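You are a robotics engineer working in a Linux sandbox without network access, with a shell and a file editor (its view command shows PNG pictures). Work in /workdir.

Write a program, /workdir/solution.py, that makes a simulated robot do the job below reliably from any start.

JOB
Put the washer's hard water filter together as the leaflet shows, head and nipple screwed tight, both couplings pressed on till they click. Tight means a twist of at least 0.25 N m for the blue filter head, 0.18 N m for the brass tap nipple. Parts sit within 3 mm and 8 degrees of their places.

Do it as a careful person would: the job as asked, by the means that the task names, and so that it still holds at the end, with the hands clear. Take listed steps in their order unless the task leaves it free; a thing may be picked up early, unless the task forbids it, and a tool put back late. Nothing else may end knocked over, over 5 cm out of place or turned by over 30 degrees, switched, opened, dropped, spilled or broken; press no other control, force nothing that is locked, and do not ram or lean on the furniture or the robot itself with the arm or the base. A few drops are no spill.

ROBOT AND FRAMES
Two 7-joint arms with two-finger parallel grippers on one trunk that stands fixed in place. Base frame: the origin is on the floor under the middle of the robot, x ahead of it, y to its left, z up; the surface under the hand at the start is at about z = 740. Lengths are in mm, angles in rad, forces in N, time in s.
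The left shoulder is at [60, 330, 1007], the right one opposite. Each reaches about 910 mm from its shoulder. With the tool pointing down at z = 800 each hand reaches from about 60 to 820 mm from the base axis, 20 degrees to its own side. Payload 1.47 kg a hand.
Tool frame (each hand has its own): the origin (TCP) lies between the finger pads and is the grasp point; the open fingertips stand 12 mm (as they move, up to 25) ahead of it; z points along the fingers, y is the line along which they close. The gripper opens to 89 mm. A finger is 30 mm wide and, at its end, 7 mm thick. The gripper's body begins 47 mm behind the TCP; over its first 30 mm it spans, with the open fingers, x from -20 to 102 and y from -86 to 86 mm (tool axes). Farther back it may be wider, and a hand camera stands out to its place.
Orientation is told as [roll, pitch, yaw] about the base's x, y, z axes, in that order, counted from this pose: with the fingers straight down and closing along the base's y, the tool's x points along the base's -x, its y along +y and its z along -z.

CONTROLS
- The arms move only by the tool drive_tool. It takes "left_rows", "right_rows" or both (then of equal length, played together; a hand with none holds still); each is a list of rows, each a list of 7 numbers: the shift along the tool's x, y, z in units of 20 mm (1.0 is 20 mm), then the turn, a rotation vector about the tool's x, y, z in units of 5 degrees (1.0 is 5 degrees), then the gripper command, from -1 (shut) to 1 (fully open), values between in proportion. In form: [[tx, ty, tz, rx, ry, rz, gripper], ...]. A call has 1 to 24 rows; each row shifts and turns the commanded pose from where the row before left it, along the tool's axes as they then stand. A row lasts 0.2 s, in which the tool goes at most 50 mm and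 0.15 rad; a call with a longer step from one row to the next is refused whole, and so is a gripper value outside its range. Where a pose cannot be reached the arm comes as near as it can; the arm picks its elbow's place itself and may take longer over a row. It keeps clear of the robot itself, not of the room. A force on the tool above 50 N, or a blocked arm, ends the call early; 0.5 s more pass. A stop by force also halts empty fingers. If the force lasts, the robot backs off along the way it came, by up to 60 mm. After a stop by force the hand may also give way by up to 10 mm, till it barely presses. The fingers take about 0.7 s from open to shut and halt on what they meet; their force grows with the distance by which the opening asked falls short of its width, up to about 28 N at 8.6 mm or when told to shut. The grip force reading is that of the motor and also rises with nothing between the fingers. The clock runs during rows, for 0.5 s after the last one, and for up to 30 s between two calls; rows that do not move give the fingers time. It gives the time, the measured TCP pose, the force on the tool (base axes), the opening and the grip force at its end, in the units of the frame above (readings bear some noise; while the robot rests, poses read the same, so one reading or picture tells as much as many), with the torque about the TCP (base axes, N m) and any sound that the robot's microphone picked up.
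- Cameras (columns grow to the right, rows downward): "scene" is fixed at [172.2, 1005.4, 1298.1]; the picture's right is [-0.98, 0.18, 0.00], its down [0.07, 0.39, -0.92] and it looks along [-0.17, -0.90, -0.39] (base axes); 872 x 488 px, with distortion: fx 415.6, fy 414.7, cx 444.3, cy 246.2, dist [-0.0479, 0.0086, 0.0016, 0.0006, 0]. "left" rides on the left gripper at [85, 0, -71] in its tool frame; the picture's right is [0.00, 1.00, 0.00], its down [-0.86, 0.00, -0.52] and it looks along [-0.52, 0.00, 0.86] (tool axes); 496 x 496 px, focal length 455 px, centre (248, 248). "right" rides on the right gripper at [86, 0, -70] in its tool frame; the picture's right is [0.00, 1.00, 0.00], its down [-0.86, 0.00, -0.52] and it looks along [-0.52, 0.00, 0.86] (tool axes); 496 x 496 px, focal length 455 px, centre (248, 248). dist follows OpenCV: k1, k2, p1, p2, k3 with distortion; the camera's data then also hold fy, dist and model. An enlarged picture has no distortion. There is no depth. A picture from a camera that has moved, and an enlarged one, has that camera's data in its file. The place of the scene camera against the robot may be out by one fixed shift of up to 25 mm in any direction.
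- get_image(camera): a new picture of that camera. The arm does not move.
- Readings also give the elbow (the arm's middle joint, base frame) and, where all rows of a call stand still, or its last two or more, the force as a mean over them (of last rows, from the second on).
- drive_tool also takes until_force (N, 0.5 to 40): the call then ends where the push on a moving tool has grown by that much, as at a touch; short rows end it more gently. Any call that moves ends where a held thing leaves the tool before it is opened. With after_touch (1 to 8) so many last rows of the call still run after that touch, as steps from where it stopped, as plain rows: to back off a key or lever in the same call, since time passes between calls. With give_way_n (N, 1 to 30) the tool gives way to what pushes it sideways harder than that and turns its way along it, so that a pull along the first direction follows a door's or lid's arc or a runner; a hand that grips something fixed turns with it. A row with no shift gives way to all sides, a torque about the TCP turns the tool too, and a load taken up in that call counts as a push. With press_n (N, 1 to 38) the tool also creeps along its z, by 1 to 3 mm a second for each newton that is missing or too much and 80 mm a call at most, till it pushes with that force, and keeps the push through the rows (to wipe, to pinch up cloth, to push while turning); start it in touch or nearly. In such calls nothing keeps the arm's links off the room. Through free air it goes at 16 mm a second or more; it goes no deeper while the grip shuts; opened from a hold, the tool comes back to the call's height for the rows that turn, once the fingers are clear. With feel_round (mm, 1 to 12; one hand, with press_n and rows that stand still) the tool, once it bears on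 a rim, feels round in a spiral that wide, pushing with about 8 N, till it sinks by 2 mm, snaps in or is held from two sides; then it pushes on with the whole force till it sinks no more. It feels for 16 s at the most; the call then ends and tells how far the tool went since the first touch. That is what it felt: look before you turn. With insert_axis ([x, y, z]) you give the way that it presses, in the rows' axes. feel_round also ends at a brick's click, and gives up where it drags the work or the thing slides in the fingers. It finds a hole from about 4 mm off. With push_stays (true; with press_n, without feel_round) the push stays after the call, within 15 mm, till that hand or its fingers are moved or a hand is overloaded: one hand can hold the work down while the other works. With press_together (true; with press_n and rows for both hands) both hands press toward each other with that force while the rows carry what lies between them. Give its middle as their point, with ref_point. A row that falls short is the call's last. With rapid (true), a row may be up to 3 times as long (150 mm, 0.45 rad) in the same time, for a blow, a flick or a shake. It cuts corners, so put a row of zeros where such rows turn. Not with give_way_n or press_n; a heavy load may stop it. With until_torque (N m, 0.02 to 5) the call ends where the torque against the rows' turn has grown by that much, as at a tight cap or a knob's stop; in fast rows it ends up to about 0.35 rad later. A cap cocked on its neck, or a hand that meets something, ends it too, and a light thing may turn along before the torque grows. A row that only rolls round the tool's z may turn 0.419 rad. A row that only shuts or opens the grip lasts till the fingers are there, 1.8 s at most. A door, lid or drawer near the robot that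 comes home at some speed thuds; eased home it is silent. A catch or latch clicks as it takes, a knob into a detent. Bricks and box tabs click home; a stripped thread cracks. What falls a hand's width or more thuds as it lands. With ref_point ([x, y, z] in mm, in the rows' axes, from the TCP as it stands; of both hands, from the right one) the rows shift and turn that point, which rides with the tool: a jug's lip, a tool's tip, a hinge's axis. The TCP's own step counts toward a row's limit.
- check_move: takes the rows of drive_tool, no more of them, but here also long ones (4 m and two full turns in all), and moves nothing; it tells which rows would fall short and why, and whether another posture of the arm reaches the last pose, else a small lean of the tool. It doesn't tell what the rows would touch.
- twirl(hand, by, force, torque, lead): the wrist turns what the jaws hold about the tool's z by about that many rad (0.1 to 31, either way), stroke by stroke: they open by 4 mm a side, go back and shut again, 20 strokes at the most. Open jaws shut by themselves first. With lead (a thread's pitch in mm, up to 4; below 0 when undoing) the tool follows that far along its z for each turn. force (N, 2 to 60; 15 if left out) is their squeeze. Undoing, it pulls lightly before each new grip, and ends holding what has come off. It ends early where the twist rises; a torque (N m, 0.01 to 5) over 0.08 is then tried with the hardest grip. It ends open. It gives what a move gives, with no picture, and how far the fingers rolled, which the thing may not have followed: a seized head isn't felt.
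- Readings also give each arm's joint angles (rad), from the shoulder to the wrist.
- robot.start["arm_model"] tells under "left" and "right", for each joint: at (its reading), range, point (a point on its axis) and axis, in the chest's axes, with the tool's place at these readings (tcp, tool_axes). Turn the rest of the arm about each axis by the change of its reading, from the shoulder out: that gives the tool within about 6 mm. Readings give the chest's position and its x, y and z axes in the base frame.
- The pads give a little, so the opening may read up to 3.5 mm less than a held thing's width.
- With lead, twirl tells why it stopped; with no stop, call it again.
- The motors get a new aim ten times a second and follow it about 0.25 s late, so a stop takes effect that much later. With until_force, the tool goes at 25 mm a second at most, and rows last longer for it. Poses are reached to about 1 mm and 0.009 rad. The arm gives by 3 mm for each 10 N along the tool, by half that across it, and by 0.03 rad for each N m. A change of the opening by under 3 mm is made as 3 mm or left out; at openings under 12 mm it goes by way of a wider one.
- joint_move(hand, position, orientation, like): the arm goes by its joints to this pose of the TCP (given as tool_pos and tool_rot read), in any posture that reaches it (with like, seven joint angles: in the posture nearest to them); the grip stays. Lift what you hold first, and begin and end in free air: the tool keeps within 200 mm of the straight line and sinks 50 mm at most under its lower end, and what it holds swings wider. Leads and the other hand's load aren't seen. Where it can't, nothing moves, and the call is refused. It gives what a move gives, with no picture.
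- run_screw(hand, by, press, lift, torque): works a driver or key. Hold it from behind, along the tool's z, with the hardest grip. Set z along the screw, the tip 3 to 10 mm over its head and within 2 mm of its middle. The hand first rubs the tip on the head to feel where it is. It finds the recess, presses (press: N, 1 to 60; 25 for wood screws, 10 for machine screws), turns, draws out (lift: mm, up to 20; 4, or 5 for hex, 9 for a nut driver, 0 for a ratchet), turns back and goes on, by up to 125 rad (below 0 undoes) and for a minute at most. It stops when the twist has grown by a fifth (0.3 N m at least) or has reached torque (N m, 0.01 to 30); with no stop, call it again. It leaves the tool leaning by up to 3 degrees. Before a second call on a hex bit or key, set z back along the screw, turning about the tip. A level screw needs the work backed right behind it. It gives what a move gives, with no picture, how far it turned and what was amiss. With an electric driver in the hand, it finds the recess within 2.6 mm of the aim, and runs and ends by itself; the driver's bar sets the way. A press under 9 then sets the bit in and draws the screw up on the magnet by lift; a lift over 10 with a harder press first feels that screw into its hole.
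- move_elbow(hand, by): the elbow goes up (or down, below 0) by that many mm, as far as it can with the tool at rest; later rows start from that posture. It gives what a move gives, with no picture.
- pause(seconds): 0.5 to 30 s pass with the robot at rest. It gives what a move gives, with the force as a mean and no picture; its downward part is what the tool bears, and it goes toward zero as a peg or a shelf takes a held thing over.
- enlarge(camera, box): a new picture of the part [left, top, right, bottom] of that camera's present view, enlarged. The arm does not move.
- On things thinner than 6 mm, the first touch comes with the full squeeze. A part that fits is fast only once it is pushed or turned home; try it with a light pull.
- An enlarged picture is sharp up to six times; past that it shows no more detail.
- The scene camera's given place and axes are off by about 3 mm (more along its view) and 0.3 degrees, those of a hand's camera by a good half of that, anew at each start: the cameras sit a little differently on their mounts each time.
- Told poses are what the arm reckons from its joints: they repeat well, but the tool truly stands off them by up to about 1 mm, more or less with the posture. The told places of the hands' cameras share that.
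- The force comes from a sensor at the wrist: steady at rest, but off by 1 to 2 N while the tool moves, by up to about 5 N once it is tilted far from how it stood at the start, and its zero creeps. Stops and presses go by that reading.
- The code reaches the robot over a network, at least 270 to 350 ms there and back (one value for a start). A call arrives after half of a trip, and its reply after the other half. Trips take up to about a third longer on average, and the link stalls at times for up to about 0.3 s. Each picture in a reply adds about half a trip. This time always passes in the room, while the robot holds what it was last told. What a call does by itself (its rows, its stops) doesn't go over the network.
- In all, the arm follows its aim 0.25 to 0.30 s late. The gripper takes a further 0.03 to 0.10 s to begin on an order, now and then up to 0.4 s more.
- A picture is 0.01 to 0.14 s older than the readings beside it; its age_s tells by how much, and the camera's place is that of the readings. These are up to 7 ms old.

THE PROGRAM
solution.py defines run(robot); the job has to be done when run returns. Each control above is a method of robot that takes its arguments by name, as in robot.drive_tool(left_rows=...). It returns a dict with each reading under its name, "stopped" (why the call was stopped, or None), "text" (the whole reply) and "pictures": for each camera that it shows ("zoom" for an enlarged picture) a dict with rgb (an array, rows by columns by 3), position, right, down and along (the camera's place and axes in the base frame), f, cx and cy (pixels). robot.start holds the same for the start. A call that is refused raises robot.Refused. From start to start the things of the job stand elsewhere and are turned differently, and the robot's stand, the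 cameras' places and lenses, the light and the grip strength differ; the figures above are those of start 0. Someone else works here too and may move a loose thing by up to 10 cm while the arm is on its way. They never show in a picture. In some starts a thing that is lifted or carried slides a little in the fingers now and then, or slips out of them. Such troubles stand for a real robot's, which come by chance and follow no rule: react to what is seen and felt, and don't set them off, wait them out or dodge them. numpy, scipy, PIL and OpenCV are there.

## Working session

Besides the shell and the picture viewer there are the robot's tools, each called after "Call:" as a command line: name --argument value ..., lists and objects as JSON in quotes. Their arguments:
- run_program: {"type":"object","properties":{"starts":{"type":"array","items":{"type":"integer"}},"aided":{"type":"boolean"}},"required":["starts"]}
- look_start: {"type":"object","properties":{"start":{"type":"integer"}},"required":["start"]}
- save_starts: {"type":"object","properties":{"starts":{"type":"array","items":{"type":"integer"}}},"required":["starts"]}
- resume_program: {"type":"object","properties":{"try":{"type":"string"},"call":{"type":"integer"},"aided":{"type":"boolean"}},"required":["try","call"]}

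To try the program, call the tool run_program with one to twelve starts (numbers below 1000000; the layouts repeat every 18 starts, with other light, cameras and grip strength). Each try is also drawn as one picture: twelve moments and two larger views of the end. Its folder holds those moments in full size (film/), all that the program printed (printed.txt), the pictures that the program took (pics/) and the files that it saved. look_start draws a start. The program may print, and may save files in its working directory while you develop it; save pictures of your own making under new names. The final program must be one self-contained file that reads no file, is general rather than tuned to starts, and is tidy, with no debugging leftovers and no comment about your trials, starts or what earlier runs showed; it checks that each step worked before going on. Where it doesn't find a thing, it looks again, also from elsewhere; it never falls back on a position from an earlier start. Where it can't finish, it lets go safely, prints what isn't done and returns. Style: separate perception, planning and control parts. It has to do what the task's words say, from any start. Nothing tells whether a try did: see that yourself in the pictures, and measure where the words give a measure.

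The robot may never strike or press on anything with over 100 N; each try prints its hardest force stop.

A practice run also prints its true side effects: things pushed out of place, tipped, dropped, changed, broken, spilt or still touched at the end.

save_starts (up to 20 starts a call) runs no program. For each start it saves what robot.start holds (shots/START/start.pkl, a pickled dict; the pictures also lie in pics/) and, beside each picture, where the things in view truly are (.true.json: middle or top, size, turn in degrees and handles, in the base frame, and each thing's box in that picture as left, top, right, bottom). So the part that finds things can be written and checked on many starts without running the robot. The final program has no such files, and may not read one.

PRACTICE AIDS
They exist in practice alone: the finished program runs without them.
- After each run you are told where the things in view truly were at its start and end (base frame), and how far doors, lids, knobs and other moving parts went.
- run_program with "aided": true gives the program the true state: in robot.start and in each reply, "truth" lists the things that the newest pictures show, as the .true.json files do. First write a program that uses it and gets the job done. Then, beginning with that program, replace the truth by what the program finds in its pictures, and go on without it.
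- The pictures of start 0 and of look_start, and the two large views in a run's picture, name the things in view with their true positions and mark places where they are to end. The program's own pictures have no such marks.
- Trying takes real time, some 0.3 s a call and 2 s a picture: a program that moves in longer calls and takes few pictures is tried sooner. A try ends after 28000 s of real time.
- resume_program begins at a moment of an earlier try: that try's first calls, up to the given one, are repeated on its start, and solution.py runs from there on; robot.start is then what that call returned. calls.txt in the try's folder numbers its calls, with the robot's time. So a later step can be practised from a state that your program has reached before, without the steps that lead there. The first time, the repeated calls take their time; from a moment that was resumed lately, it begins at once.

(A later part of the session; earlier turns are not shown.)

```bash
cd /workdir; python3 -c "
import json,pickle
for s in range(18):
    T={}
    for c in ['scene','left','right']:
        for t in json.load(open(f'shots/{s}/pics/000_{c}.true.json'))['things']:
            T[t['name']]=t
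    d=pickle.load(open(f'shots/{s}/start.pkl','rb'))
    print('---',s,d['left_tool_pos'],d['left_tool_rot'],d['right_tool_pos'],d['right_tool_rot'],d['pictures']['scene']['position'],d['chest position'])
    for n,t in T.items(): print('   ',n,t['centre'],t['size'],t['yaw'],t['tilt'],t['foot_top_z'], {k:v for k,v in t.items() if k not in ('name','centre','size','yaw','tilt','foot_top_z','box')} or '')
"
python3 -c "
from PIL import Image
for k in range(3):
    W=Image.new('RGB',(872*2,488*3))
    for i in range(6):
        W.paste(Image.open(f'shots/{k*6+i}/pics/000_scene.png'),(872*(i%2),488*(i//2)))
    W.save(f'/tmp/sc{k}.png')
"
```

```text
--- 0 [462.7, -1.2, 1007.1] [0.0, -0.002, -0.002] [265.1, -379.5, 1070.9] [0.0, 0.0, 0.0] [ 172.2 1005.4 1298.1] [0.1, -0.1, 1007.1]
    clear filter bowl [519.0, -184.0, 791.0] [108.0, 58.0, 102.0] 158.0 0 [740.0, 842.0] 
    steel strainer [378.0, -144.0, 746.0] [38.0, 38.0, 12.0] 96.0 0 [740.0, 752.0] 
    white pleated cartridge [436.0, -304.0, 758.0] [37.0, 37.0, 36.0] -18.0 0 [740.0, 776.0] 
    green divider [726.0, 39.0, 746.0] [38.0, 38.0, 12.0] 151.0 0 [740.0, 752.0] 
    orange descaler cartridge [394.0, 40.0, 753.0] [37.0, 37.0, 26.0] -152.0 0 [740.0, 766.0] 
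    black sealing ring [543.0, -73.0, 755.0] [55.0, 55.0, 5.0] -83.0 0 [753.0, 758.0] 
    red screen washer [549.0, -495.0, 747.0] [20.0, 20.0, 14.0] 160.0 0 [740.0, 754.0] 
    blue filter head [634.0, -202.0, 755.0] [55.0, 55.0, 31.0] -14.0 0 [740.0, 771.0] 
    brass tap nipple [356.0, -380.0, 754.0] [28.0, 28.0, 38.0] 145.0 92 [739.0, 768.0] 
    yellow hose coupling [373.0, -299.0, 752.0] [27.0, 27.0, 46.0] -140.0 100 [731.0, 772.0] 
    grey hose coupling [439.0, -394.0, 752.0] [27.0, 27.0, 46.0] -134.0 100 [731.0, 772.0] 
    wooden ring rest [543.0, -73.0, 746.0] [72.0, 72.0, 13.0] -83.0 0 [740.0, 753.0] 
    white guide roller [590.0, 320.0, 748.0] [14.0, 14.0, 17.0] -90.0 0 [740.0, 757.0] 
--- 1 [449.8, 112.0, 1044.8] [-0.002, -0.002, 0.002] [335.6, -200.4, 1028.6] [0.005, 0.002, 0.0] [ -58.4 1179.4 1981.4] [-0.0, 0.0, 1007.0]
    clear filter bowl [410.0, -29.0, 791.0] [108.0, 58.0, 102.0] 119.0 0 [740.0, 842.0] 
    steel strainer [657.0, -140.0, 746.0] [38.0, 38.0, 12.0] -144.0 0 [740.0, 752.0] 
    white pleated cartridge [466.0, 210.0, 758.0] [37.0, 37.0, 36.0] -83.0 0 [740.0, 776.0] 
    green divider [405.0, -309.0, 746.0] [38.0, 38.0, 12.0] -61.0 0 [740.0, 752.0] 
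    orange descaler cartridge [448.0, 105.0, 753.0] [37.0, 37.0, 26.0] 14.0 0 [740.0, 766.0] 
    black sealing ring [554.0, 54.0, 755.0] [55.0, 55.0, 5.0] -90.0 0 [753.0, 758.0] 
    red screen washer [561.0, -92.0, 747.0] [20.0, 20.0, 14.0] -81.0 0 [740.0, 754.0] 
    blue filter head [521.0, -156.0, 755.0] [55.0, 55.0, 31.0] -173.0 0 [740.0, 771.0] 
    brass tap nipple [390.0, -167.0, 754.0] [28.0, 28.0, 38.0] -122.0 92 [739.0, 768.0] 
    yellow hose coupling [489.0, -326.0, 752.0] [27.0, 27.0, 46.0] -106.0 102 [734.0, 770.0] 
    grey hose coupling [615.0, -241.0, 752.0] [27.0, 27.0, 46.0] -144.0 100 [731.0, 772.0] 
    wooden ring rest [554.0, 54.0, 746.0] [72.0, 72.0, 13.0] -90.0 0 [740.0, 753.0] 
--- 2 [434.5, 159.4, 1034.5] [0.0, 0.0, -0.004] [395.1, -240.9, 1056.0] [0.0, 0.0, 0.0] [-286.5 1013.1 1625.5] [-0.0, 0.0, 1006.9]
    clear filter bowl [487.0, -245.0, 791.0] [108.0, 58.0, 102.0] -97.0 0 [740.0, 842.0] 
    steel strainer [621.0, -31.0, 746.0] [38.0, 38.0, 12.0] 12.0 0 [740.0, 752.0] 
    white pleated cartridge [395.0, 6.0, 758.0] [37.0, 37.0, 36.0] 134.0 0 [740.0, 776.0] 
    green divider [518.0, 36.0, 746.0] [38.0, 38.0, 12.0] 99.0 0 [740.0, 752.0] 
    orange descaler cartridge [634.0, 185.0, 753.0] [37.0, 37.0, 26.0] 106.0 0 [740.0, 766.0] 
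    black sealing ring [610.0, 77.0, 755.0] [55.0, 55.0, 5.0] -82.0 0 [753.0, 758.0] 
    red screen washer [549.0, -69.0, 747.0] [20.0, 20.0, 14.0] -42.0 0 [740.0, 754.0] 
    blue filter head [678.0, -250.0, 755.0] [55.0, 55.0, 31.0] -15.0 0 [740.0, 771.0] 
    brass tap nipple [679.0, -73.0, 754.0] [28.0, 28.0, 38.0] 85.0 92 [739.0, 768.0] 
    yellow hose coupling [501.0, -346.0, 752.0] [27.0, 27.0, 46.0] 24.0 102 [734.0, 770.0] 
    grey hose coupling [394.0, -89.0, 752.0] [27.0, 27.0, 46.0] 152.0 100 [731.0, 772.0] 
    wooden ring rest [610.0, 77.0, 746.0] [72.0, 72.0, 13.0] -82.0 0 [740.0, 753.0] 
    white guide roller [640.0, 420.0, 748.0] [14.0, 14.0, 17.0] -90.0 0 [740.0, 757.0] 
--- 3 [450.7, 106.0, 1048.3] [0.0, 0.0, 0.0] [383.1, -259.9, 1060.6] [0.0, 0.0, 0.0] [ -16.5   -3.  1474.1] [0.1, -0.1, 1007.0]
    clear filter bowl [427.0, -190.0, 791.0] [108.0, 58.0, 102.0] 178.0 0 [740.0, 842.0] 
    steel strainer [597.0, -159.0, 746.0] [38.0, 38.0, 12.0] -6.0 0 [740.0, 752.0] 
    white pleated cartridge [421.0, 139.0, 758.0] [37.0, 37.0, 36.0] 92.0 0 [740.0, 776.0] 
    green divider [458.0, 62.0, 746.0] [38.0, 38.0, 12.0] -132.0 0 [740.0, 752.0] 
    orange descaler cartridge [541.0, 236.0, 753.0] [37.0, 37.0, 26.0] -10.0 0 [740.0, 766.0] 
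    black sealing ring [571.0, 31.0, 755.0] [55.0, 55.0, 5.0] -74.0 0 [753.0, 758.0] 
    red screen washer [475.0, -271.0, 747.0] [20.0, 20.0, 14.0] -19.0 0 [740.0, 754.0] 
    blue filter head [404.0, -81.0, 755.0] [55.0, 55.0, 31.0] -97.0 0 [740.0, 771.0] 
    brass tap nipple [616.0, -211.0, 754.0] [28.0, 28.0, 38.0] 177.0 92 [739.0, 768.0] 
    yellow hose coupling [438.0, -383.0, 752.0] [27.0, 27.0, 46.0] 170.0 100 [731.0, 772.0] 
    grey hose coupling [586.0, -359.0, 752.0] [27.0, 27.0, 46.0] -152.0 100 [731.0, 772.0] 
    wooden ring rest [571.0, 31.0, 746.0] [72.0, 72.0, 13.0] -74.0 0 [740.0, 753.0] 
    leaflet [825.0, -19.0, 873.0] [420.0, 193.0, 265.0] -70.0 0 [740.0, 1005.0] 
--- 4 [462.7, -2.2, 1042.6] [-0.002, 0.0, -0.002] [419.7, -484.3, 1019.8] [0.0, 0.0, 0.0] [ -52.5 1431.5 1198.5] [0.0, -0.0, 1007.1]
    clear filter bowl [603.0, -294.0, 791.0] [108.0, 58.0, 102.0] -89.0 0 [740.0, 842.0] 
    steel strainer [609.0, -168.0, 746.0] [38.0, 38.0, 12.0] 10.0 0 [740.0, 752.0] 
    white pleated cartridge [487.0, -291.0, 758.0] [37.0, 37.0, 36.0] -59.0 0 [740.0, 776.0] 
    green divider [670.0, -219.0, 746.0] [38.0, 38.0, 12.0] -1.0 0 [740.0, 752.0] 
    orange descaler cartridge [504.0, -207.0, 753.0] [37.0, 37.0, 26.0] 176.0 0 [740.0, 766.0] 
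    black sealing ring [652.0, -2.0, 755.0] [55.0, 55.0, 5.0] -69.0 0 [753.0, 758.0] 
    red screen washer [693.0, -492.0, 747.0] [20.0, 20.0, 14.0] 164.0 0 [740.0, 754.0] 
    blue filter head [510.0, -437.0, 755.0] [55.0, 55.0, 31.0] 42.0 0 [740.0, 771.0] 
    brass tap nipple [755.0, -292.0, 754.0] [28.0, 28.0, 38.0] -52.0 92 [739.0, 768.0] 
    yellow hose coupling [476.0, -42.0, 752.0] [27.0, 27.0, 46.0] 95.0 100 [731.0, 772.0] 
    grey hose coupling [517.0, -141.0, 752.0] [27.0, 27.0, 46.0] -164.0 100 [731.0, 772.0] 
    wooden ring rest [652.0, -2.0, 746.0] [72.0, 72.0, 13.0] -69.0 0 [740.0, 753.0] 
--- 5 [390.6, 28.5, 1088.8] [-0.002, 0.0, 0.0] [448.3, -378.9, 1048.0] [0.002, -0.002, 0.0] [ 106.7  174.4 2245.9] [0.1, -0.1, 1007.0]
    clear filter bowl [700.0, -211.0, 791.0] [108.0, 58.0, 102.0] -115.0 0 [740.0, 842.0] 
    steel strainer [650.0, 156.0, 746.0] [38.0, 38.0, 12.0] -124.0 0 [740.0, 752.0] 
    white pleated cartridge [703.0, 90.0, 758.0] [37.0, 37.0, 36.0] 7.0 0 [740.0, 776.0] 
    green divider [539.0, -118.0, 746.0] [38.0, 38.0, 12.0] -80.0 0 [740.0, 752.0] 
    orange descaler cartridge [646.0, 245.0, 753.0] [37.0, 37.0, 26.0] -144.0 0 [740.0, 766.0] 
    black sealing ring [754.0, -6.0, 755.0] [55.0, 55.0, 5.0] -72.0 0 [753.0, 758.0] 
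    red screen washer [563.0, -384.0, 747.0] [20.0, 20.0, 14.0] 87.0 0 [740.0, 754.0] 
    blue filter head [615.0, -41.0, 755.0] [55.0, 55.0, 31.0] 134.0 0 [740.0, 771.0] 
    brass tap nipple [500.0, -218.0, 754.0] [28.0, 28.0, 38.0] 157.0 92 [739.0, 768.0] 
    yellow hose coupling [605.0, -133.0, 752.0] [27.0, 27.0, 46.0] -81.0 100 [731.0, 772.0] 
    grey hose coupling [603.0, -428.0, 752.0] [27.0, 27.0, 46.0] -145.0 100 [731.0, 772.0] 
--- 6 [462.8, 4.9, 1069.8] [0.0, 0.0, 0.0] [426.5, -321.3, 1062.5] [-0.002, 0.0, 0.002] [ 235.6  825.  1616.5] [0.0, 0.1, 1006.9]
    clear filter bowl [630.0, -109.0, 791.0] [108.0, 58.0, 102.0] -92.0 0 [740.0, 842.0] 
    steel strainer [452.0, -100.0, 746.0] [38.0, 38.0, 12.0] 119.0 0 [740.0, 752.0] 
    white pleated cartridge [676.0, -233.0, 758.0] [37.0, 37.0, 36.0] -46.0 0 [740.0, 776.0] 
    green divider [581.0, 12.0, 746.0] [38.0, 38.0, 12.0] -169.0 0 [740.0, 752.0] 
    orange descaler cartridge [466.0, -175.0, 753.0] [37.0, 37.0, 26.0] -162.0 0 [740.0, 766.0] 
    black sealing ring [700.0, 13.0, 755.0] [55.0, 55.0, 5.0] -91.0 0 [753.0, 758.0] 
    red screen washer [508.0, -76.0, 747.0] [20.0, 20.0, 14.0] -164.0 0 [740.0, 754.0] 
    blue filter head [661.0, -382.0, 755.0] [55.0, 55.0, 31.0] -74.0 0 [740.0, 771.0] 
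    brass tap nipple [543.0, -197.0, 754.0] [28.0, 28.0, 38.0] -12.0 92 [739.0, 768.0] 
    yellow hose coupling [708.0, -163.0, 752.0] [27.0, 27.0, 46.0] 178.0 100 [731.0, 772.0] 
    grey hose coupling [454.0, -358.0, 752.0] [27.0, 27.0, 46.0] 86.0 100 [731.0, 772.0] 
    wooden ring rest [700.0, 13.0, 746.0] [72.0, 72.0, 13.0] -91.0 0 [740.0, 753.0] 
--- 7 [376.0, 108.5, 1103.6] [0.0, 0.0, 0.0] [447.6, -319.4, 1073.3] [0.0, 0.0, 0.0] [ -13.7  -11.8 1478.3] [0.0, 0.0, 1007.0]
    clear filter bowl [551.0, -101.0, 791.0] [108.0, 58.0, 102.0] 41.0 0 [740.0, 842.0] 
    steel strainer [428.0, -184.0, 746.0] [38.0, 38.0, 12.0] 60.0 0 [740.0, 752.0] 
    white pleated cartridge [589.0, 191.0, 758.0] [37.0, 37.0, 36.0] -177.0 0 [740.0, 776.0] 
    green divider [382.0, 59.0, 746.0] [38.0, 38.0, 12.0] -66.0 0 [740.0, 752.0] 
    orange descaler cartridge [669.0, -173.0, 753.0] [37.0, 37.0, 26.0] 135.0 0 [740.0, 766.0] 
    black sealing ring [717.0, 7.0, 755.0] [55.0, 55.0, 5.0] -120.0 0 [753.0, 758.0] 
    red screen washer [373.0, -126.0, 747.0] [20.0, 20.0, 14.0] 120.0 0 [740.0, 754.0] 
    blue filter head [537.0, 30.0, 755.0] [55.0, 55.0, 31.0] 124.0 0 [740.0, 771.0] 
    brass tap nipple [748.0, -89.0, 754.0] [28.0, 28.0, 38.0] 107.0 92 [739.0, 768.0] 
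    yellow hose coupling [558.0, -245.0, 752.0] [27.0, 27.0, 46.0] 148.0 100 [731.0, 772.0] 
    grey hose coupling [549.0, -403.0, 752.0] [27.0, 27.0, 46.0] 104.0 100 [731.0, 772.0] 
--- 8 [451.5, 101.3, 1030.4] [-0.002, 0.0, 0.0] [355.4, -296.8, 1000.8] [0.0, 0.0, 0.0] [-828.9  459.8 1948.9] [0.0, -0.1, 1007.1]
    clear filter bowl [521.0, -108.0, 791.0] [108.0, 58.0, 102.0] -37.0 0 [740.0, 842.0] 
    steel strainer [558.0, 8.0, 746.0] [38.0, 38.0, 12.0] 129.0 0 [740.0, 752.0] 
    white pleated cartridge [495.0, 92.0, 758.0] [37.0, 37.0, 36.0] 153.0 0 [740.0, 776.0] 
    green divider [734.0, -261.0, 746.0] [38.0, 38.0, 12.0] -144.0 0 [740.0, 752.0] 
    orange descaler cartridge [668.0, -148.0, 753.0] [37.0, 37.0, 26.0] 153.0 0 [740.0, 766.0] 
    black sealing ring [622.0, 102.0, 755.0] [55.0, 55.0, 5.0] -98.0 0 [753.0, 758.0] 
    red screen washer [744.0, -356.0, 747.0] [20.0, 20.0, 14.0] -15.0 0 [740.0, 754.0] 
    blue filter head [631.0, -274.0, 755.0] [55.0, 55.0, 31.0] 87.0 0 [740.0, 771.0] 
    brass tap nipple [756.0, -174.0, 754.0] [28.0, 28.0, 38.0] -119.0 92 [739.0, 768.0] 
    yellow hose coupling [738.0, -93.0, 752.0] [27.0, 27.0, 46.0] 1.0 102 [734.0, 770.0] 
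    grey hose coupling [505.0, -295.0, 752.0] [27.0, 27.0, 46.0] -115.0 100 [731.0, 772.0] 
    wooden ring rest [622.0, 102.0, 746.0] [72.0, 72.0, 13.0] -98.0 0 [740.0, 753.0] 
--- 9 [380.8, 90.6, 1077.8] [0.0, 0.0, 0.0] [388.6, -250.5, 1055.5] [0.0, 0.0, 0.0] [-173.5 1309.6 1836.5] [0.0, -0.0, 1006.9]
    clear filter bowl [473.0, -362.0, 791.0] [108.0, 58.0, 102.0] 57.0 0 [740.0, 842.0] 
    steel strainer [448.0, 104.0, 746.0] [38.0, 38.0, 12.0] 106.0 0 [740.0, 752.0] 
    white pleated cartridge [400.0, -25.0, 758.0] [37.0, 37.0, 36.0] 108.0 0 [740.0, 776.0] 
    green divider [521.0, -232.0, 746.0] [38.0, 38.0, 12.0] -121.0 0 [740.0, 752.0] 
    orange descaler cartridge [585.0, 201.0, 753.0] [37.0, 37.0, 26.0] -41.0 0 [740.0, 766.0] 
    black sealing ring [607.0, 67.0, 755.0] [55.0, 55.0, 5.0] -74.0 0 [753.0, 758.0] 
    red screen washer [454.0, 16.0, 747.0] [20.0, 20.0, 14.0] -67.0 0 [740.0, 754.0] 
    blue filter head [615.0, -146.0, 755.0] [55.0, 55.0, 31.0] 11.0 0 [740.0, 771.0] 
    brass tap nipple [543.0, -75.0, 754.0] [28.0, 28.0, 38.0] 125.0 92 [739.0, 768.0] 
    yellow hose coupling [407.0, -156.0, 752.0] [27.0, 27.0, 46.0] 172.0 100 [731.0, 772.0] 
    grey hose coupling [527.0, -170.0, 752.0] [27.0, 27.0, 46.0] -109.0 100 [731.0, 772.0] 
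    wooden ring rest [607.0, 67.0, 746.0] [72.0, 72.0, 13.0] -74.0 0 [740.0, 753.0] 
--- 10 [437.2, 151.2, 1005.5] [0.0, 0.002, 0.0] [402.0, -229.4, 1055.4] [0.0, 0.0, 0.0] [ -29.   -62.9 2296.8] [-0.0, 0.0, 1006.9]
    clear filter bowl [637.0, 179.0, 791.0] [108.0, 58.0, 102.0] 166.0 0 [740.0, 842.0] 
    steel strainer [435.0, 157.0, 746.0] [38.0, 38.0, 12.0] -30.0 0 [740.0, 752.0] 
    white pleated cartridge [536.0, -108.0, 758.0] [37.0, 37.0, 36.0] 129.0 0 [740.0, 776.0] 
    green divider [412.0, -23.0, 746.0] [38.0, 38.0, 12.0] 111.0 0 [740.0, 752.0] 
    orange descaler cartridge [494.0, -12.0, 753.0] [37.0, 37.0, 26.0] 57.0 0 [740.0, 766.0] 
    black sealing ring [635.0, -16.0, 755.0] [55.0, 55.0, 5.0] -104.0 0 [753.0, 758.0] 
    red screen washer [463.0, 73.0, 747.0] [20.0, 20.0, 14.0] -126.0 0 [740.0, 754.0] 
    blue filter head [623.0, -174.0, 755.0] [55.0, 55.0, 31.0] -144.0 0 [740.0, 771.0] 
    brass tap nipple [459.0, -261.0, 754.0] [28.0, 28.0, 38.0] 17.0 92 [739.0, 768.0] 
    yellow hose coupling [588.0, -357.0, 752.0] [27.0, 27.0, 46.0] -156.0 100 [731.0, 772.0] 
    grey hose coupling [575.0, -436.0, 752.0] [27.0, 27.0, 46.0] -103.0 100 [731.0, 772.0] 
    wooden ring rest [635.0, -16.0, 746.0] [72.0, 72.0, 13.0] -104.0 0 [740.0, 753.0] 
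--- 11 [458.6, -68.0, 1023.6] [-0.002, 0.0, 0.0] [445.7, -461.5, 1024.2] [-0.002, -0.002, -0.002] [  85.3  994.2 1253.5] [0.2, -0.1, 1007.1]
    clear filter bowl [349.0, -226.0, 791.0] [108.0, 58.0, 102.0] 73.0 0 [740.0, 842.0] 
    steel strainer [267.0, -239.0, 746.0] [38.0, 38.0, 12.0] -102.0 0 [740.0, 752.0] 
    white pleated cartridge [553.0, -189.0, 758.0] [37.0, 37.0, 36.0] 146.0 0 [740.0, 776.0] 
    green divider [369.0, -92.0, 746.0] [38.0, 38.0, 12.0] -137.0 0 [740.0, 752.0] 
    orange descaler cartridge [469.0, -84.0, 753.0] [37.0, 37.0, 26.0] -89.0 0 [740.0, 766.0] 
    black sealing ring [569.0, -9.0, 755.0] [55.0, 55.0, 5.0] -90.0 0 [753.0, 758.0] 
    blue filter head [555.0, -413.0, 755.0] [55.0, 55.0, 31.0] -121.0 0 [740.0, 771.0] 
    brass tap nipple [412.0, -336.0, 754.0] [28.0, 28.0, 38.0] 72.0 92 [739.0, 768.0] 
    yellow hose coupling [436.0, -194.0, 752.0] [27.0, 27.0, 46.0] 163.0 100 [731.0, 772.0] 
    grey hose coupling [282.0, -346.0, 752.0] [27.0, 27.0, 46.0] 144.0 100 [731.0, 772.0] 
    wooden ring rest [569.0, -9.0, 746.0] [72.0, 72.0, 13.0] -90.0 0 [740.0, 753.0] 
    leaflet [755.0, -161.0, 873.0] [420.0, 193.0, 265.0] -90.0 0 [740.0, 1005.0] 
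--- 12 [459.0, -59.9, 1010.4] [0.0, 0.0, 0.0] [419.9, -467.9, 1035.8] [0.0, 0.0, 0.0] [-1211.2   568.4  1499.1] [0.0, 0.1, 1007.0]
    clear filter bowl [508.0, -300.0, 791.0] [108.0, 58.0, 102.0] 99.0 0 [740.0, 842.0] 
    steel strainer [556.0, 55.0, 746.0] [38.0, 38.0, 12.0] -25.0 0 [740.0, 752.0] 
    white pleated cartridge [455.0, 23.0, 758.0] [37.0, 37.0, 36.0] 173.0 0 [740.0, 776.0] 
    green divider [439.0, -47.0, 746.0] [38.0, 38.0, 12.0] -24.0 0 [740.0, 752.0] 
    orange descaler cartridge [659.0, -246.0, 753.0] [37.0, 37.0, 26.0] 178.0 0 [740.0, 766.0] 
    black sealing ring [558.0, -87.0, 755.0] [55.0, 55.0, 5.0] -94.0 0 [753.0, 758.0] 
    red screen washer [376.0, -409.0, 747.0] [20.0, 20.0, 14.0] -71.0 0 [740.0, 754.0] 
    blue filter head [488.0, -448.0, 755.0] [55.0, 55.0, 31.0] -47.0 0 [740.0, 771.0] 
    brass tap nipple [609.0, -510.0, 754.0] [28.0, 28.0, 38.0] 134.0 92 [739.0, 768.0] 
    yellow hose coupling [519.0, -174.0, 752.0] [27.0, 27.0, 46.0] 111.0 100 [731.0, 772.0] 
    grey hose coupling [433.0, -114.0, 752.0] [27.0, 27.0, 46.0] -65.0 100 [731.0, 772.0] 
    wooden ring rest [558.0, -87.0, 746.0] [72.0, 72.0, 13.0] -94.0 0 [740.0, 753.0] 
    leaflet [810.0, -171.0, 873.0] [420.0, 193.0, 265.0] -90.0 0 [740.0, 1005.0] 
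--- 13 [552.8, 21.7, 1001.2] [0.0, 0.0, -0.002] [425.3, -441.4, 1068.2] [0.0, 0.0, 0.0] [-842.8  520.9 1924.9] [-0.1, 0.1, 1007.1]
    clear filter bowl [562.0, -154.0, 791.0] [108.0, 58.0, 102.0] 52.0 0 [740.0, 842.0] 
    steel strainer [626.0, 74.0, 746.0] [38.0, 38.0, 12.0] 143.0 0 [740.0, 752.0] 
    white pleated cartridge [524.0, 90.0, 758.0] [37.0, 37.0, 36.0] -138.0 0 [740.0, 776.0] 
    green divider [354.0, 16.0, 746.0] [38.0, 38.0, 12.0] 86.0 0 [740.0, 752.0] 
    orange descaler cartridge [349.0, -229.0, 753.0] [37.0, 37.0, 26.0] 37.0 0 [740.0, 766.0] 
    black sealing ring [554.0, -28.0, 755.0] [55.0, 55.0, 5.0] -115.0 0 [753.0, 758.0] 
    red screen washer [564.0, -266.0, 747.0] [20.0, 20.0, 14.0] 65.0 0 [740.0, 754.0] 
    blue filter head [396.0, -52.0, 755.0] [55.0, 55.0, 31.0] -176.0 0 [740.0, 771.0] 
    brass tap nipple [480.0, -402.0, 754.0] [28.0, 28.0, 38.0] 15.0 92 [739.0, 768.0] 
    yellow hose coupling [685.0, -410.0, 752.0] [27.0, 27.0, 46.0] 24.0 102 [734.0, 770.0] 
    grey hose coupling [580.0, -359.0, 752.0] [27.0, 27.0, 46.0] -119.0 100 [731.0, 772.0] 
    wooden ring rest [554.0, -28.0, 746.0] [72.0, 72.0, 13.0] -115.0 0 [740.0, 753.0] 
    leaflet [797.0, -148.0, 873.0] [420.0, 193.0, 265.0] -87.0 0 [740.0, 1005.0] 
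    white guide roller [590.0, 370.0, 748.0] [14.0, 14.0, 17.0] -90.0 0 [740.0, 757.0] 
--- 14 [448.7, 112.7, 1023.6] [0.002, -0.003, 0.0] [422.2, -377.9, 1105.0] [0.002, 0.0, 0.0] [  49.4 1120.5 1260.3] [-0.0, 0.1, 1006.9]
    clear filter bowl [363.0, -96.0, 791.0] [108.0, 58.0, 102.0] -15.0 0 [740.0, 842.0] 
    steel strainer [439.0, -242.0, 746.0] [38.0, 38.0, 12.0] -74.0 0 [740.0, 752.0] 
    white pleated cartridge [355.0, -5.0, 758.0] [37.0, 37.0, 36.0] 7.0 0 [740.0, 776.0] 
    green divider [508.0, -163.0, 746.0] [38.0, 38.0, 12.0] -20.0 0 [740.0, 752.0] 
    orange descaler cartridge [482.0, -54.0, 753.0] [37.0, 37.0, 26.0] -169.0 0 [740.0, 766.0] 
    black sealing ring [630.0, 86.0, 755.0] [55.0, 55.0, 5.0] -117.0 0 [753.0, 758.0] 
    red screen washer [581.0, -204.0, 747.0] [20.0, 20.0, 14.0] -148.0 0 [740.0, 754.0] 
    blue filter head [627.0, -280.0, 755.0] [55.0, 55.0, 31.0] -86.0 0 [740.0, 771.0] 
    brass tap nipple [608.0, -106.0, 754.0] [28.0, 28.0, 38.0] -15.0 92 [739.0, 768.0] 
    yellow hose coupling [335.0, -396.0, 752.0] [27.0, 27.0, 46.0] -118.0 100 [731.0, 772.0] 
    grey hose coupling [370.0, -199.0, 752.0] [27.0, 27.0, 46.0] 150.0 100 [731.0, 772.0] 
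    wooden ring rest [630.0, 86.0, 746.0] [72.0, 72.0, 13.0] -117.0 0 [740.0, 753.0] 
    white guide roller [590.0, 420.0, 748.0] [14.0, 14.0, 17.0] -90.0 0 [740.0, 757.0] 
    leaflet [811.0, -72.0, 873.0] [420.0, 193.0, 265.0] -94.0 0 [740.0, 1005.0] 
--- 15 [388.0, 51.5, 1096.6] [-0.002, -0.002, 0.0] [391.6, -358.5, 1050.2] [0.0, 0.0, 0.0] [ 198.  1160.  1160.4] [0.1, -0.0, 1006.9]
    clear filter bowl [563.0, -153.0, 791.0] [108.0, 58.0, 102.0] 83.0 0 [740.0, 842.0] 
    steel strainer [388.0, -145.0, 746.0] [38.0, 38.0, 12.0] 91.0 0 [740.0, 752.0] 
    white pleated cartridge [531.0, 224.0, 758.0] [37.0, 37.0, 36.0] 39.0 0 [740.0, 776.0] 
    green divider [407.0, -210.0, 746.0] [38.0, 38.0, 12.0] -133.0 0 [740.0, 752.0] 
    orange descaler cartridge [652.0, -81.0, 753.0] [37.0, 37.0, 26.0] -39.0 0 [740.0, 766.0] 
    black sealing ring [646.0, 10.0, 755.0] [55.0, 55.0, 5.0] -61.0 0 [753.0, 758.0] 
    red screen washer [510.0, -366.0, 747.0] [20.0, 20.0, 14.0] 88.0 0 [740.0, 754.0] 
    blue filter head [425.0, -47.0, 755.0] [55.0, 55.0, 31.0] -168.0 0 [740.0, 771.0] 
    brass tap nipple [640.0, -240.0, 754.0] [28.0, 28.0, 38.0] -24.0 92 [739.0, 768.0] 
    yellow hose coupling [506.0, -305.0, 752.0] [27.0, 27.0, 46.0] -113.0 100 [731.0, 772.0] 
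    grey hose coupling [645.0, -316.0, 752.0] [27.0, 27.0, 46.0] -40.0 100 [731.0, 772.0] 
    wooden ring rest [646.0, 10.0, 746.0] [72.0, 72.0, 13.0] -61.0 0 [740.0, 753.0] 
--- 16 [391.4, -21.6, 1101.0] [0.002, 0.0, 0.0] [317.9, -336.0, 1022.1] [0.0, 0.0, 0.0] [ -21.4  -31.4 1475.2] [-0.0, 0.1, 1006.8]
    clear filter bowl [569.0, -373.0, 791.0] [108.0, 58.0, 102.0] -110.0 0 [740.0, 842.0] 
    steel strainer [373.0, -199.0, 746.0] [38.0, 38.0, 12.0] 130.0 0 [740.0, 752.0] 
    white pleated cartridge [378.0, 74.0, 758.0] [37.0, 37.0, 36.0] -22.0 0 [740.0, 776.0] 
    green divider [295.0, -79.0, 746.0] [38.0, 38.0, 12.0] -161.0 0 [740.0, 752.0] 
    orange descaler cartridge [486.0, -158.0, 753.0] [37.0, 37.0, 26.0] -66.0 0 [740.0, 766.0] 
    black sealing ring [480.0, 33.0, 755.0] [55.0, 55.0, 5.0] -94.0 0 [753.0, 758.0] 
    red screen washer [356.0, -317.0, 747.0] [20.0, 20.0, 14.0] -84.0 0 [740.0, 754.0] 
    blue filter head [421.0, -69.0, 755.0] [55.0, 55.0, 31.0] 68.0 0 [740.0, 771.0] 
    brass tap nipple [282.0, -387.0, 754.0] [28.0, 28.0, 38.0] -13.0 92 [739.0, 768.0] 
    yellow hose coupling [440.0, -272.0, 752.0] [27.0, 27.0, 46.0] -65.0 100 [731.0, 772.0] 
    grey hose coupling [528.0, -52.0, 752.0] [27.0, 27.0, 46.0] -144.0 100 [731.0, 772.0] 
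    wooden ring rest [480.0, 33.0, 746.0] [72.0, 72.0, 13.0] -94.0 0 [740.0, 753.0] 
--- 17 [378.7, 97.8, 1075.6] [0.002, -0.002, 0.0] [379.8, -264.3, 1099.0] [0.0, 0.0, 0.0] [-206.7 1288.4 1795.2] [0.1, 0.1, 1007.2]
    clear filter bowl [402.0, -53.0, 791.0] [108.0, 58.0, 102.0] -22.0 0 [740.0, 842.0] 
    steel strainer [407.0, -204.0, 746.0] [38.0, 38.0, 12.0] -70.0 0 [740.0, 752.0] 
    white pleated cartridge [397.0, 179.0, 758.0] [37.0, 37.0, 36.0] 128.0 0 [740.0, 776.0] 
    green divider [495.0, 106.0, 746.0] [38.0, 38.0, 12.0] 16.0 0 [740.0, 752.0] 
    orange descaler cartridge [634.0, -99.0, 753.0] [37.0, 37.0, 26.0] -28.0 0 [740.0, 766.0] 
    black sealing ring [583.0, 34.0, 755.0] [55.0, 55.0, 5.0] -98.0 0 [753.0, 758.0] 
    red screen washer [604.0, -272.0, 747.0] [20.0, 20.0, 14.0] -65.0 0 [740.0, 754.0] 
    blue filter head [527.0, -403.0, 755.0] [55.0, 55.0, 31.0] 49.0 0 [740.0, 771.0] 
    brass tap nipple [476.0, -263.0, 754.0] [28.0, 28.0, 38.0] -26.0 92 [739.0, 768.0] 
    yellow hose coupling [557.0, -186.0, 752.0] [27.0, 27.0, 46.0] 151.0 100 [731.0, 772.0] 
    grey hose coupling [556.0, -114.0, 752.0] [27.0, 27.0, 46.0] -76.0 100 [731.0, 772.0] 
    wooden ring rest [583.0, 34.0, 746.0] [72.0, 72.0, 13.0] -98.0 0 [740.0, 753.0] 
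```

View /tmp/sc0.png

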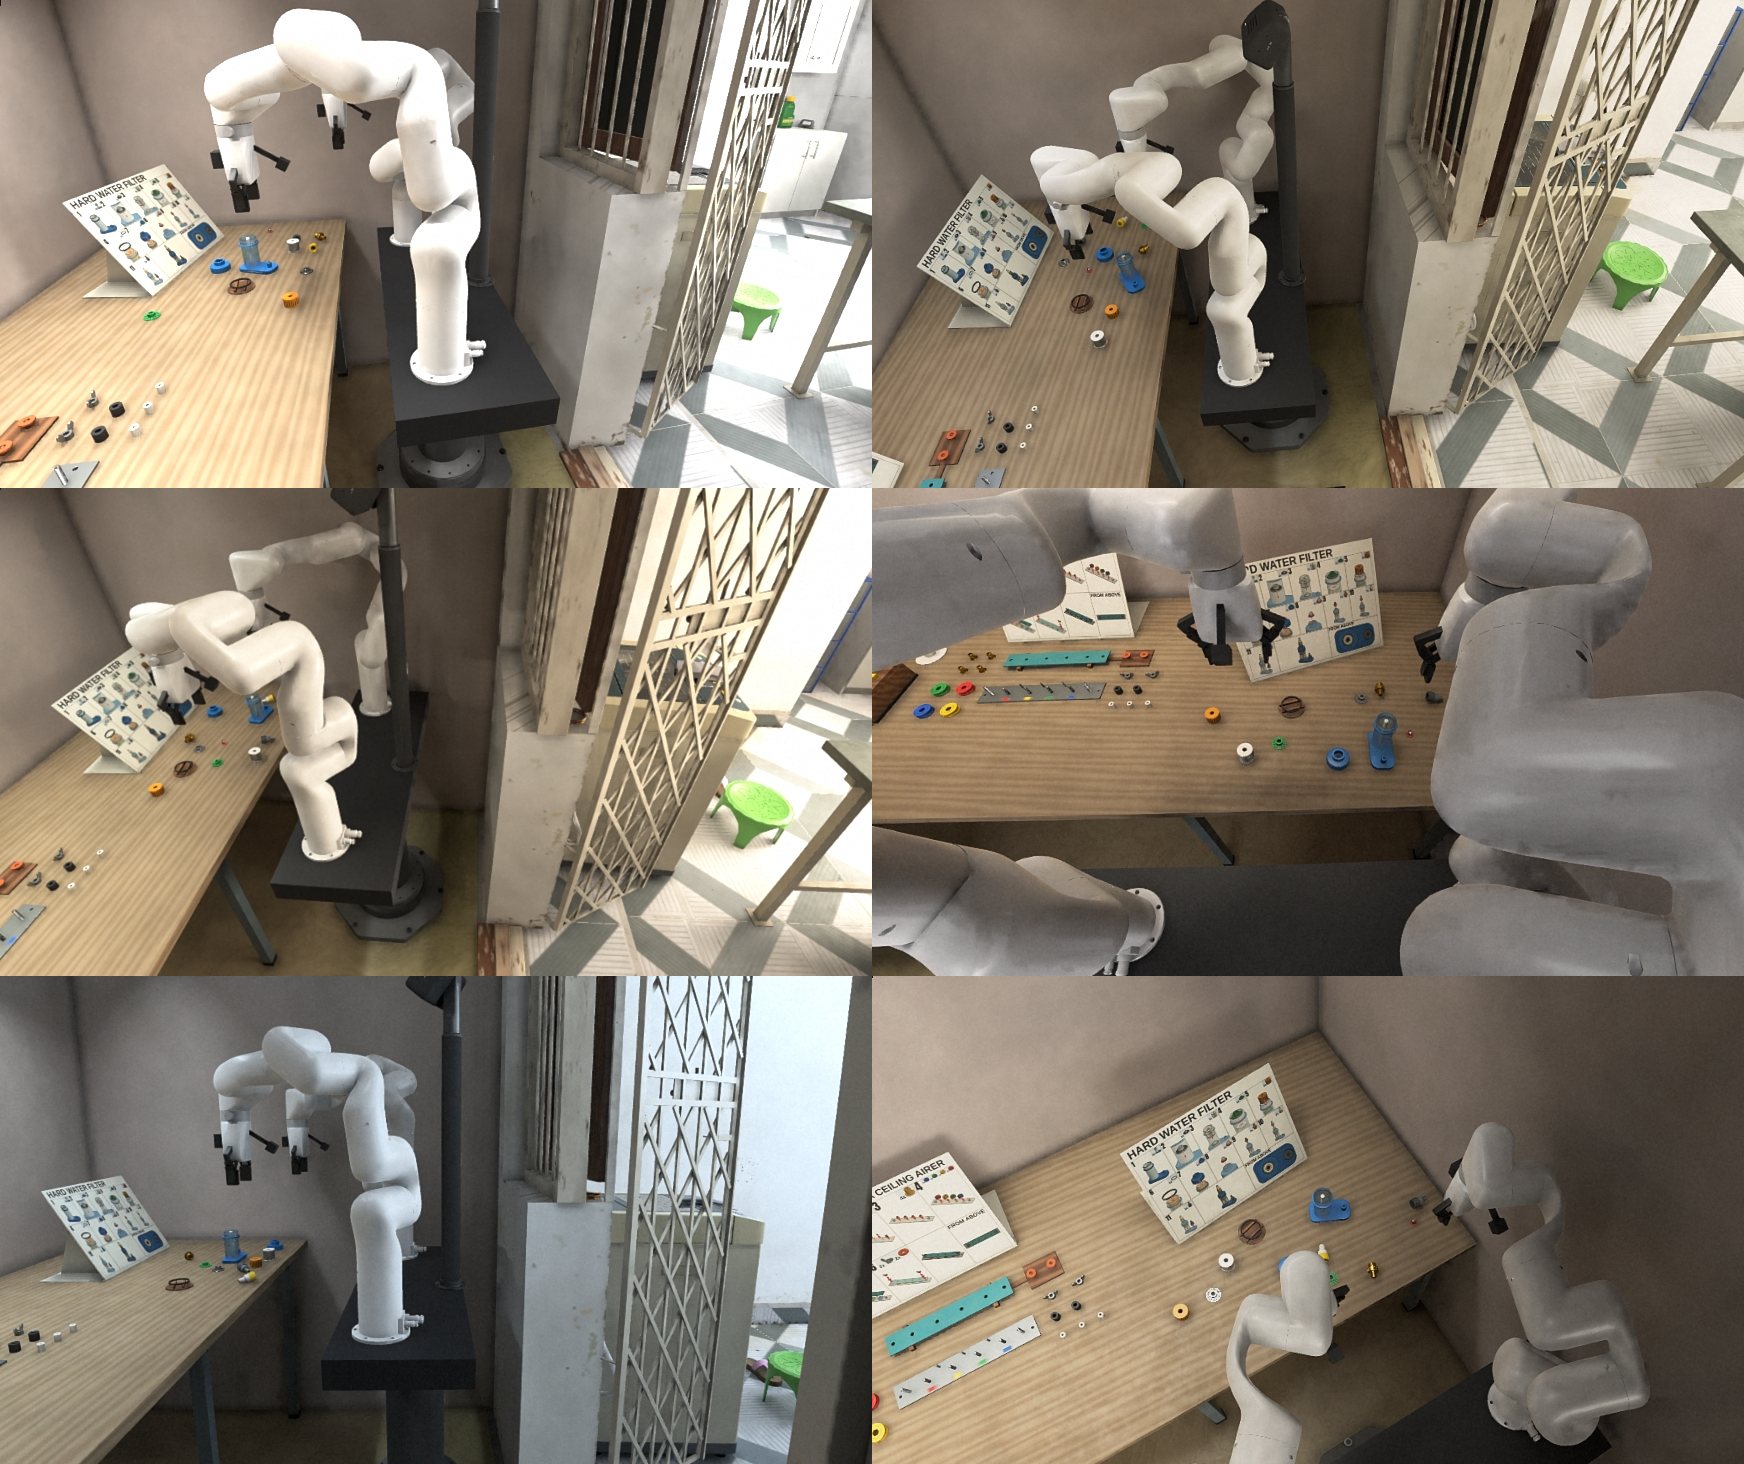

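```bash
mkdir -p /workdir/dev; cd /workdir; cat > dev/base.py <<'EOF'
import numpy as np, pickle, cv2
from scipy.spatial.transform import Rotation as Rot
R0=np.diag([-1.,1.,-1.])
def rot_of(rpy): return Rot.from_euler('xyz',rpy).as_matrix()@R0
def rpy_of(R): return Rot.from_matrix(R@R0).as_euler('xyz')
def down(yaw=0,pitch=0,roll=0): return rot_of([roll,pitch,yaw])
class Arm:
    def __init__(s,robot,side,ctx):
        s.robot=robot; s.side=side; s.ctx=ctx; s.grip=1.0
    @property
    def pos(s): return np.array(s.ctx['last'][s.side+'_tool_pos'],float)
    @property
    def R(s): return rot_of(s.ctx['last'][s.side+'_tool_rot'])
    def rows(s,p,R,step=45,turn=0.14,p0=None,Ra=None):
        p0=s.pos if p0 is None else p0; Ra=s.R if Ra is None else Ra
        rv=Rot.from_matrix(Ra.T@R).as_rotvec()
        n=max(1,int(np.ceil(max(np.linalg.norm(p-p0)/step,np.linalg.norm(rv)/turn))))
        out=[];Rc=Ra
        for i in range(n):
            out.append(list(Rc.T@(p-p0)/n/20)+list(rv/n/np.radians(5))+[s.grip])
            Rc=Rc@Rot.from_rotvec(rv/n).as_matrix()
        return [[float(v) for v in r] for r in out]
    def drive(s,rows,**k):
        for i in range(0,len(rows),24):
            r=s.robot.drive_tool(**{s.side+'_rows':rows[i:i+24]},**k)
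            s.ctx['last']=r
            if r['stopped']: print('stopped',r['stopped']); break
        return r
    def go(s,p,R=None,step=45,turn=0.14,**k):
        return s.drive(s.rows(np.array(p,float),s.R if R is None else R,step,turn),**k)
    def setgrip(s,w,n=1):
        s.grip=float(np.clip(w/44.5-1,-1,1)); return s.drive([[0,0,0,0,0,0,s.grip]]*n)
def truth(r):
    t=r.get('truth')
    if isinstance(t,dict): t=t['things']
    return {x['name']:x for x in t}
EOF
cat dev/base.py > solution.py; cat >> solution.py <<'EOF'
def run(robot):
    ctx={'last':robot.start}
    L=Arm(robot,'left',ctx);Rr=Arm(robot,'right',ctx)
    print(robot.start['truth'])
    T=truth(robot.start)
    print(dir(robot))
    r=robot.enlarge(camera='scene',box=[350,40,520,200])
    print(r['text'], r.keys())
    r=L.go([600,60,1100],down(-0.35,-0.3))
    print(r['text'], r.keys(), r['pictures'].keys())
    robot.get_image(camera='left')
    for b in ([0,0,248,248],[248,0,496,248],[0,248,248,496],[248,248,496,496]):
        r=robot.enlarge(camera='left',box=b)
    print({k:(v.shape if hasattr(v,'shape') and v.ndim>1 else v) for k,v in r['pictures']['zoom'].items()})
    print(r['clock'] if 'clock' in r else None)
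EOF
```

```text
(no output)
```

Call:
run_program --starts '[3]' --aided true

```text
start 3: the program ran to its end; ended at 4 s after 7 calls; force stops 0; side effects: none; picture: runs/002_start3/film.png
truly, at the start (base frame, mm): clear filter bowl middle [427.0, -190.0, 791.0], turned 178.0 degrees; steel strainer middle [597.0, -159.0, 746.0], turned -6.0 degrees; white pleated cartridge middle [421.0, 139.0, 758.0], turned 92.0 degrees; green divider middle [458.0, 62.0, 746.0], turned -132.0 degrees; orange descaler cartridge middle [541.0, 236.0, 753.0], turned -10.0 degrees; black sealing ring middle [571.0, 31.0, 755.0], turned -74.0 degrees; red screen washer middle [475.0, -271.0, 747.0], turned -19.0 degrees; blue filter head middle [404.0, -81.0, 755.0], turned -97.0 degrees; brass tap nipple middle [616.0, -211.0, 754.0], turned 177.0 degrees; yellow hose coupling middle [438.0, -383.0, 752.0], turned 170.0 degrees; grey hose coupling middle [586.0, -359.0, 752.0], turned -152.0 degrees; wooden ring rest middle [571.0, 31.0, 746.0], turned -74.0 degrees; leaflet middle [825.0, -19.0, 873.0], turned -70.0 degrees
truly, at the end (base frame, mm): clear filter bowl middle [427.0, -190.0, 791.0], turned 178.0 degrees; steel strainer middle [597.0, -159.0, 746.0], turned -6.0 degrees; white pleated cartridge middle [421.0, 139.0, 758.0], turned 92.0 degrees; green divider middle [458.0, 62.0, 746.0], turned -132.0 degrees; orange descaler cartridge middle [541.0, 236.0, 753.0], turned -10.0 degrees; black sealing ring middle [571.0, 31.0, 755.0], turned -74.0 degrees; red screen washer middle [475.0, -271.0, 747.0], turned -19.0 degrees; blue filter head middle [404.0, -81.0, 755.0], turned -97.0 degrees; brass tap nipple middle [616.0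, -211.0, 754.0], turned 177.0 degrees; yellow hose coupling middle [438.0, -383.0, 752.0], turned 170.0 degrees; grey hose coupling middle [586.0, -359.0, 752.0], turned -152.0 degrees; wooden ring rest middle [571.0, 31.0, 746.0], turned -74.0 degrees; leaflet middle [825.0, -19.0, 873.0], turned -70.0 degrees
 'yaw': -152.0, 'tilt': 100, 'foot_top_z': [731.0, 772.0]}, {'name': 'wooden ring rest', 'centre': [571.0, 31.0, 746.0], 'size': [72.0, 72.0, 13.0], 'yaw': -74.0, 'tilt': 0, 'foot_top_z': [740.0, 753.0]}, {'name': 'leaflet', 'centre': [825.0, -19.0, 873.0], 'size': [420.0, 193.0, 265.0], 'yaw': -70.0, 'tilt': 0, 'foot_top_z': [740.0, 1005.0]}]
['Refused', '__class__', '__delattr__', '__dict__', '__dir__', '__doc__', '__eq__', '__firstlineno__', '__format__', '__ge__', '__getattr__', '__getattribute__', '__getstate__', '__gt__', '__hash__', '__init__', '__init_subclass__', '__le__', '__lt__', '__module__', '__ne__', '__new__', '__reduce__', '__reduce_ex__', '__repr__', '__setattr__', '__sizeof__', '__static_attributes__', '__str__', '__subclasshook__', '__weakref__', '_answer', '_n', 'start']
2.95 times; it has an f, cx and cy of its own dict_keys(['stopped', 'text', '2.95 times; it has an f, cx and cy of its own', 'truth', 'pictures'])
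clock: 2.1
left_tool_pos: [599.9, 60.6, 1099.6]
left_tool_rot: [-0.002, -0.3, -0.349]
left_wrist_force: [0.1, -0.1, -1.1]
left_wrist_torque: [-0.01, -0.02, 0.01]
left_opening: 88.8
left_gripper_force: 0.1
left_joint angles: [0.442, 0.195, 0.038, 1.517, -0.049, 1.133, -2.998]
left_elbow: [156.9, 282.1, 1283.9]
right_tool_pos: [383.1, -259.9, 1060.6]
right_tool_rot: [0.0, 0.0, 0.0]
right_wrist_force: [0.0, 0.2, 0.0]
right_wrist_torque: [-0.04, 0.0, -0.01]
right_opening: 88.8
right_gripper_force: 0.1
right_joint angles: [-1.011, -0.876, 0.794, 2.201, 0.579, 1.63, 2.747]
right_elbow: [-15.0, -139.0, 1222.9]
left joints allow a turn about the tool's z of: [0.0, -6.109]
chest position: [0.2, -0.1, 1007.0]
chest axes: [[1.0, 0.0, 0.0], [0.0, 1.0, 0.0], [0.0, 0.0, 1.0]]
head pan, tilt: [-0.035, 0.972] dict_keys(['stopped', 'text', 'clock', 'left_tool_pos', 'left_tool_rot', 'left_wrist_force', 'left_wrist_torque', 'left_opening', 'left_gripper_force', 'left_joint angles', 'left_elbow', 'right_tool_pos', 'right_tool_rot', 'right_wrist_force', 'right_wrist_torque', 'right_opening', 'right_gripper_force', 'right_joint angles', 'right_elbow', "left joints allow a turn about the tool's z of", 'chest position', 'chest axes', 'head pan, tilt', 'truth', 'pictures']) dict_keys([])
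{'position': array([ 504.5,   96.8, 1141.5]), 'right': array([ 3.421e-01,  9.397e-01, -1.000e-04]), 'down': array([ 0.6244, -0.2273,  0.7474]), 'along': array([ 0.7022, -0.2557, -0.6644]), 'f': 910.8, 'cx': 0.0, 'cy': 0.0, 'age_s': 0.135, 'rgb': (496, 496, 3)}
None
```

```bash
cd /workdir; ls -R runs/002_start3; cat runs/002_start3/calls.txt
```

```text
runs/002_start3:
calls.txt
film
film.png
pics
printed.txt
solution.py

runs/002_start3/film:
00_0s.png
01_0s.png
02_0s.png
03_0s.png
04_0s.png
05_0s.png
06_4s.png
07_4s.png
08_4s.png
09_4s.png
10_4s.png
11_4s.png

runs/002_start3/pics:
000_left.json
000_left.png
000_right.json
000_right.png
000_scene.json
000_scene.png
001_zoom.json
001_zoom.png
003_left.json
003_left.png
004_zoom.json
004_zoom.png
005_zoom.json
005_zoom.png
006_zoom.json
006_zoom.png
007_zoom.json
007_zoom.png
1 0.2 s enlarge
2 2.1 s drive_tool
3 2.4 s get_image
4 2.8 s enlarge
5 3.2 s enlarge
6 3.7 s enlarge
7 4.1 s enlarge
```

View /workdir/runs/002_start3/film.png

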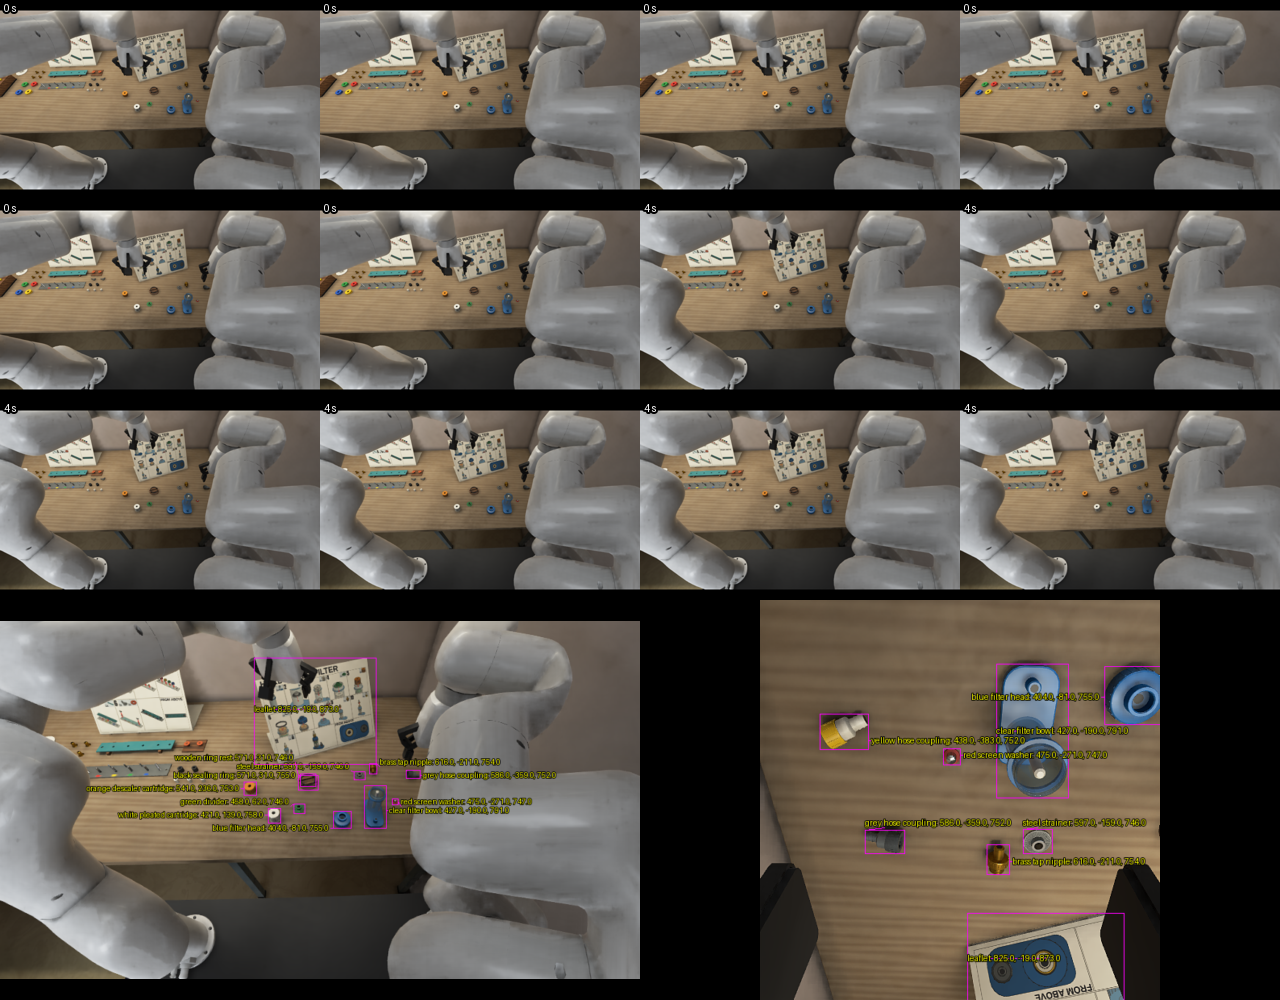

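```bash
cd /workdir; python3 -c "
from PIL import Image
W=Image.new('RGB',(992,992))
for i in range(4):
    W.paste(Image.open(f'runs/002_start3/pics/00{4+i}_zoom.png'),(496*(i%2),496*(i//2)))
W.rotate(180).save('/tmp/a.png')
"
```

```text
(no output)
```

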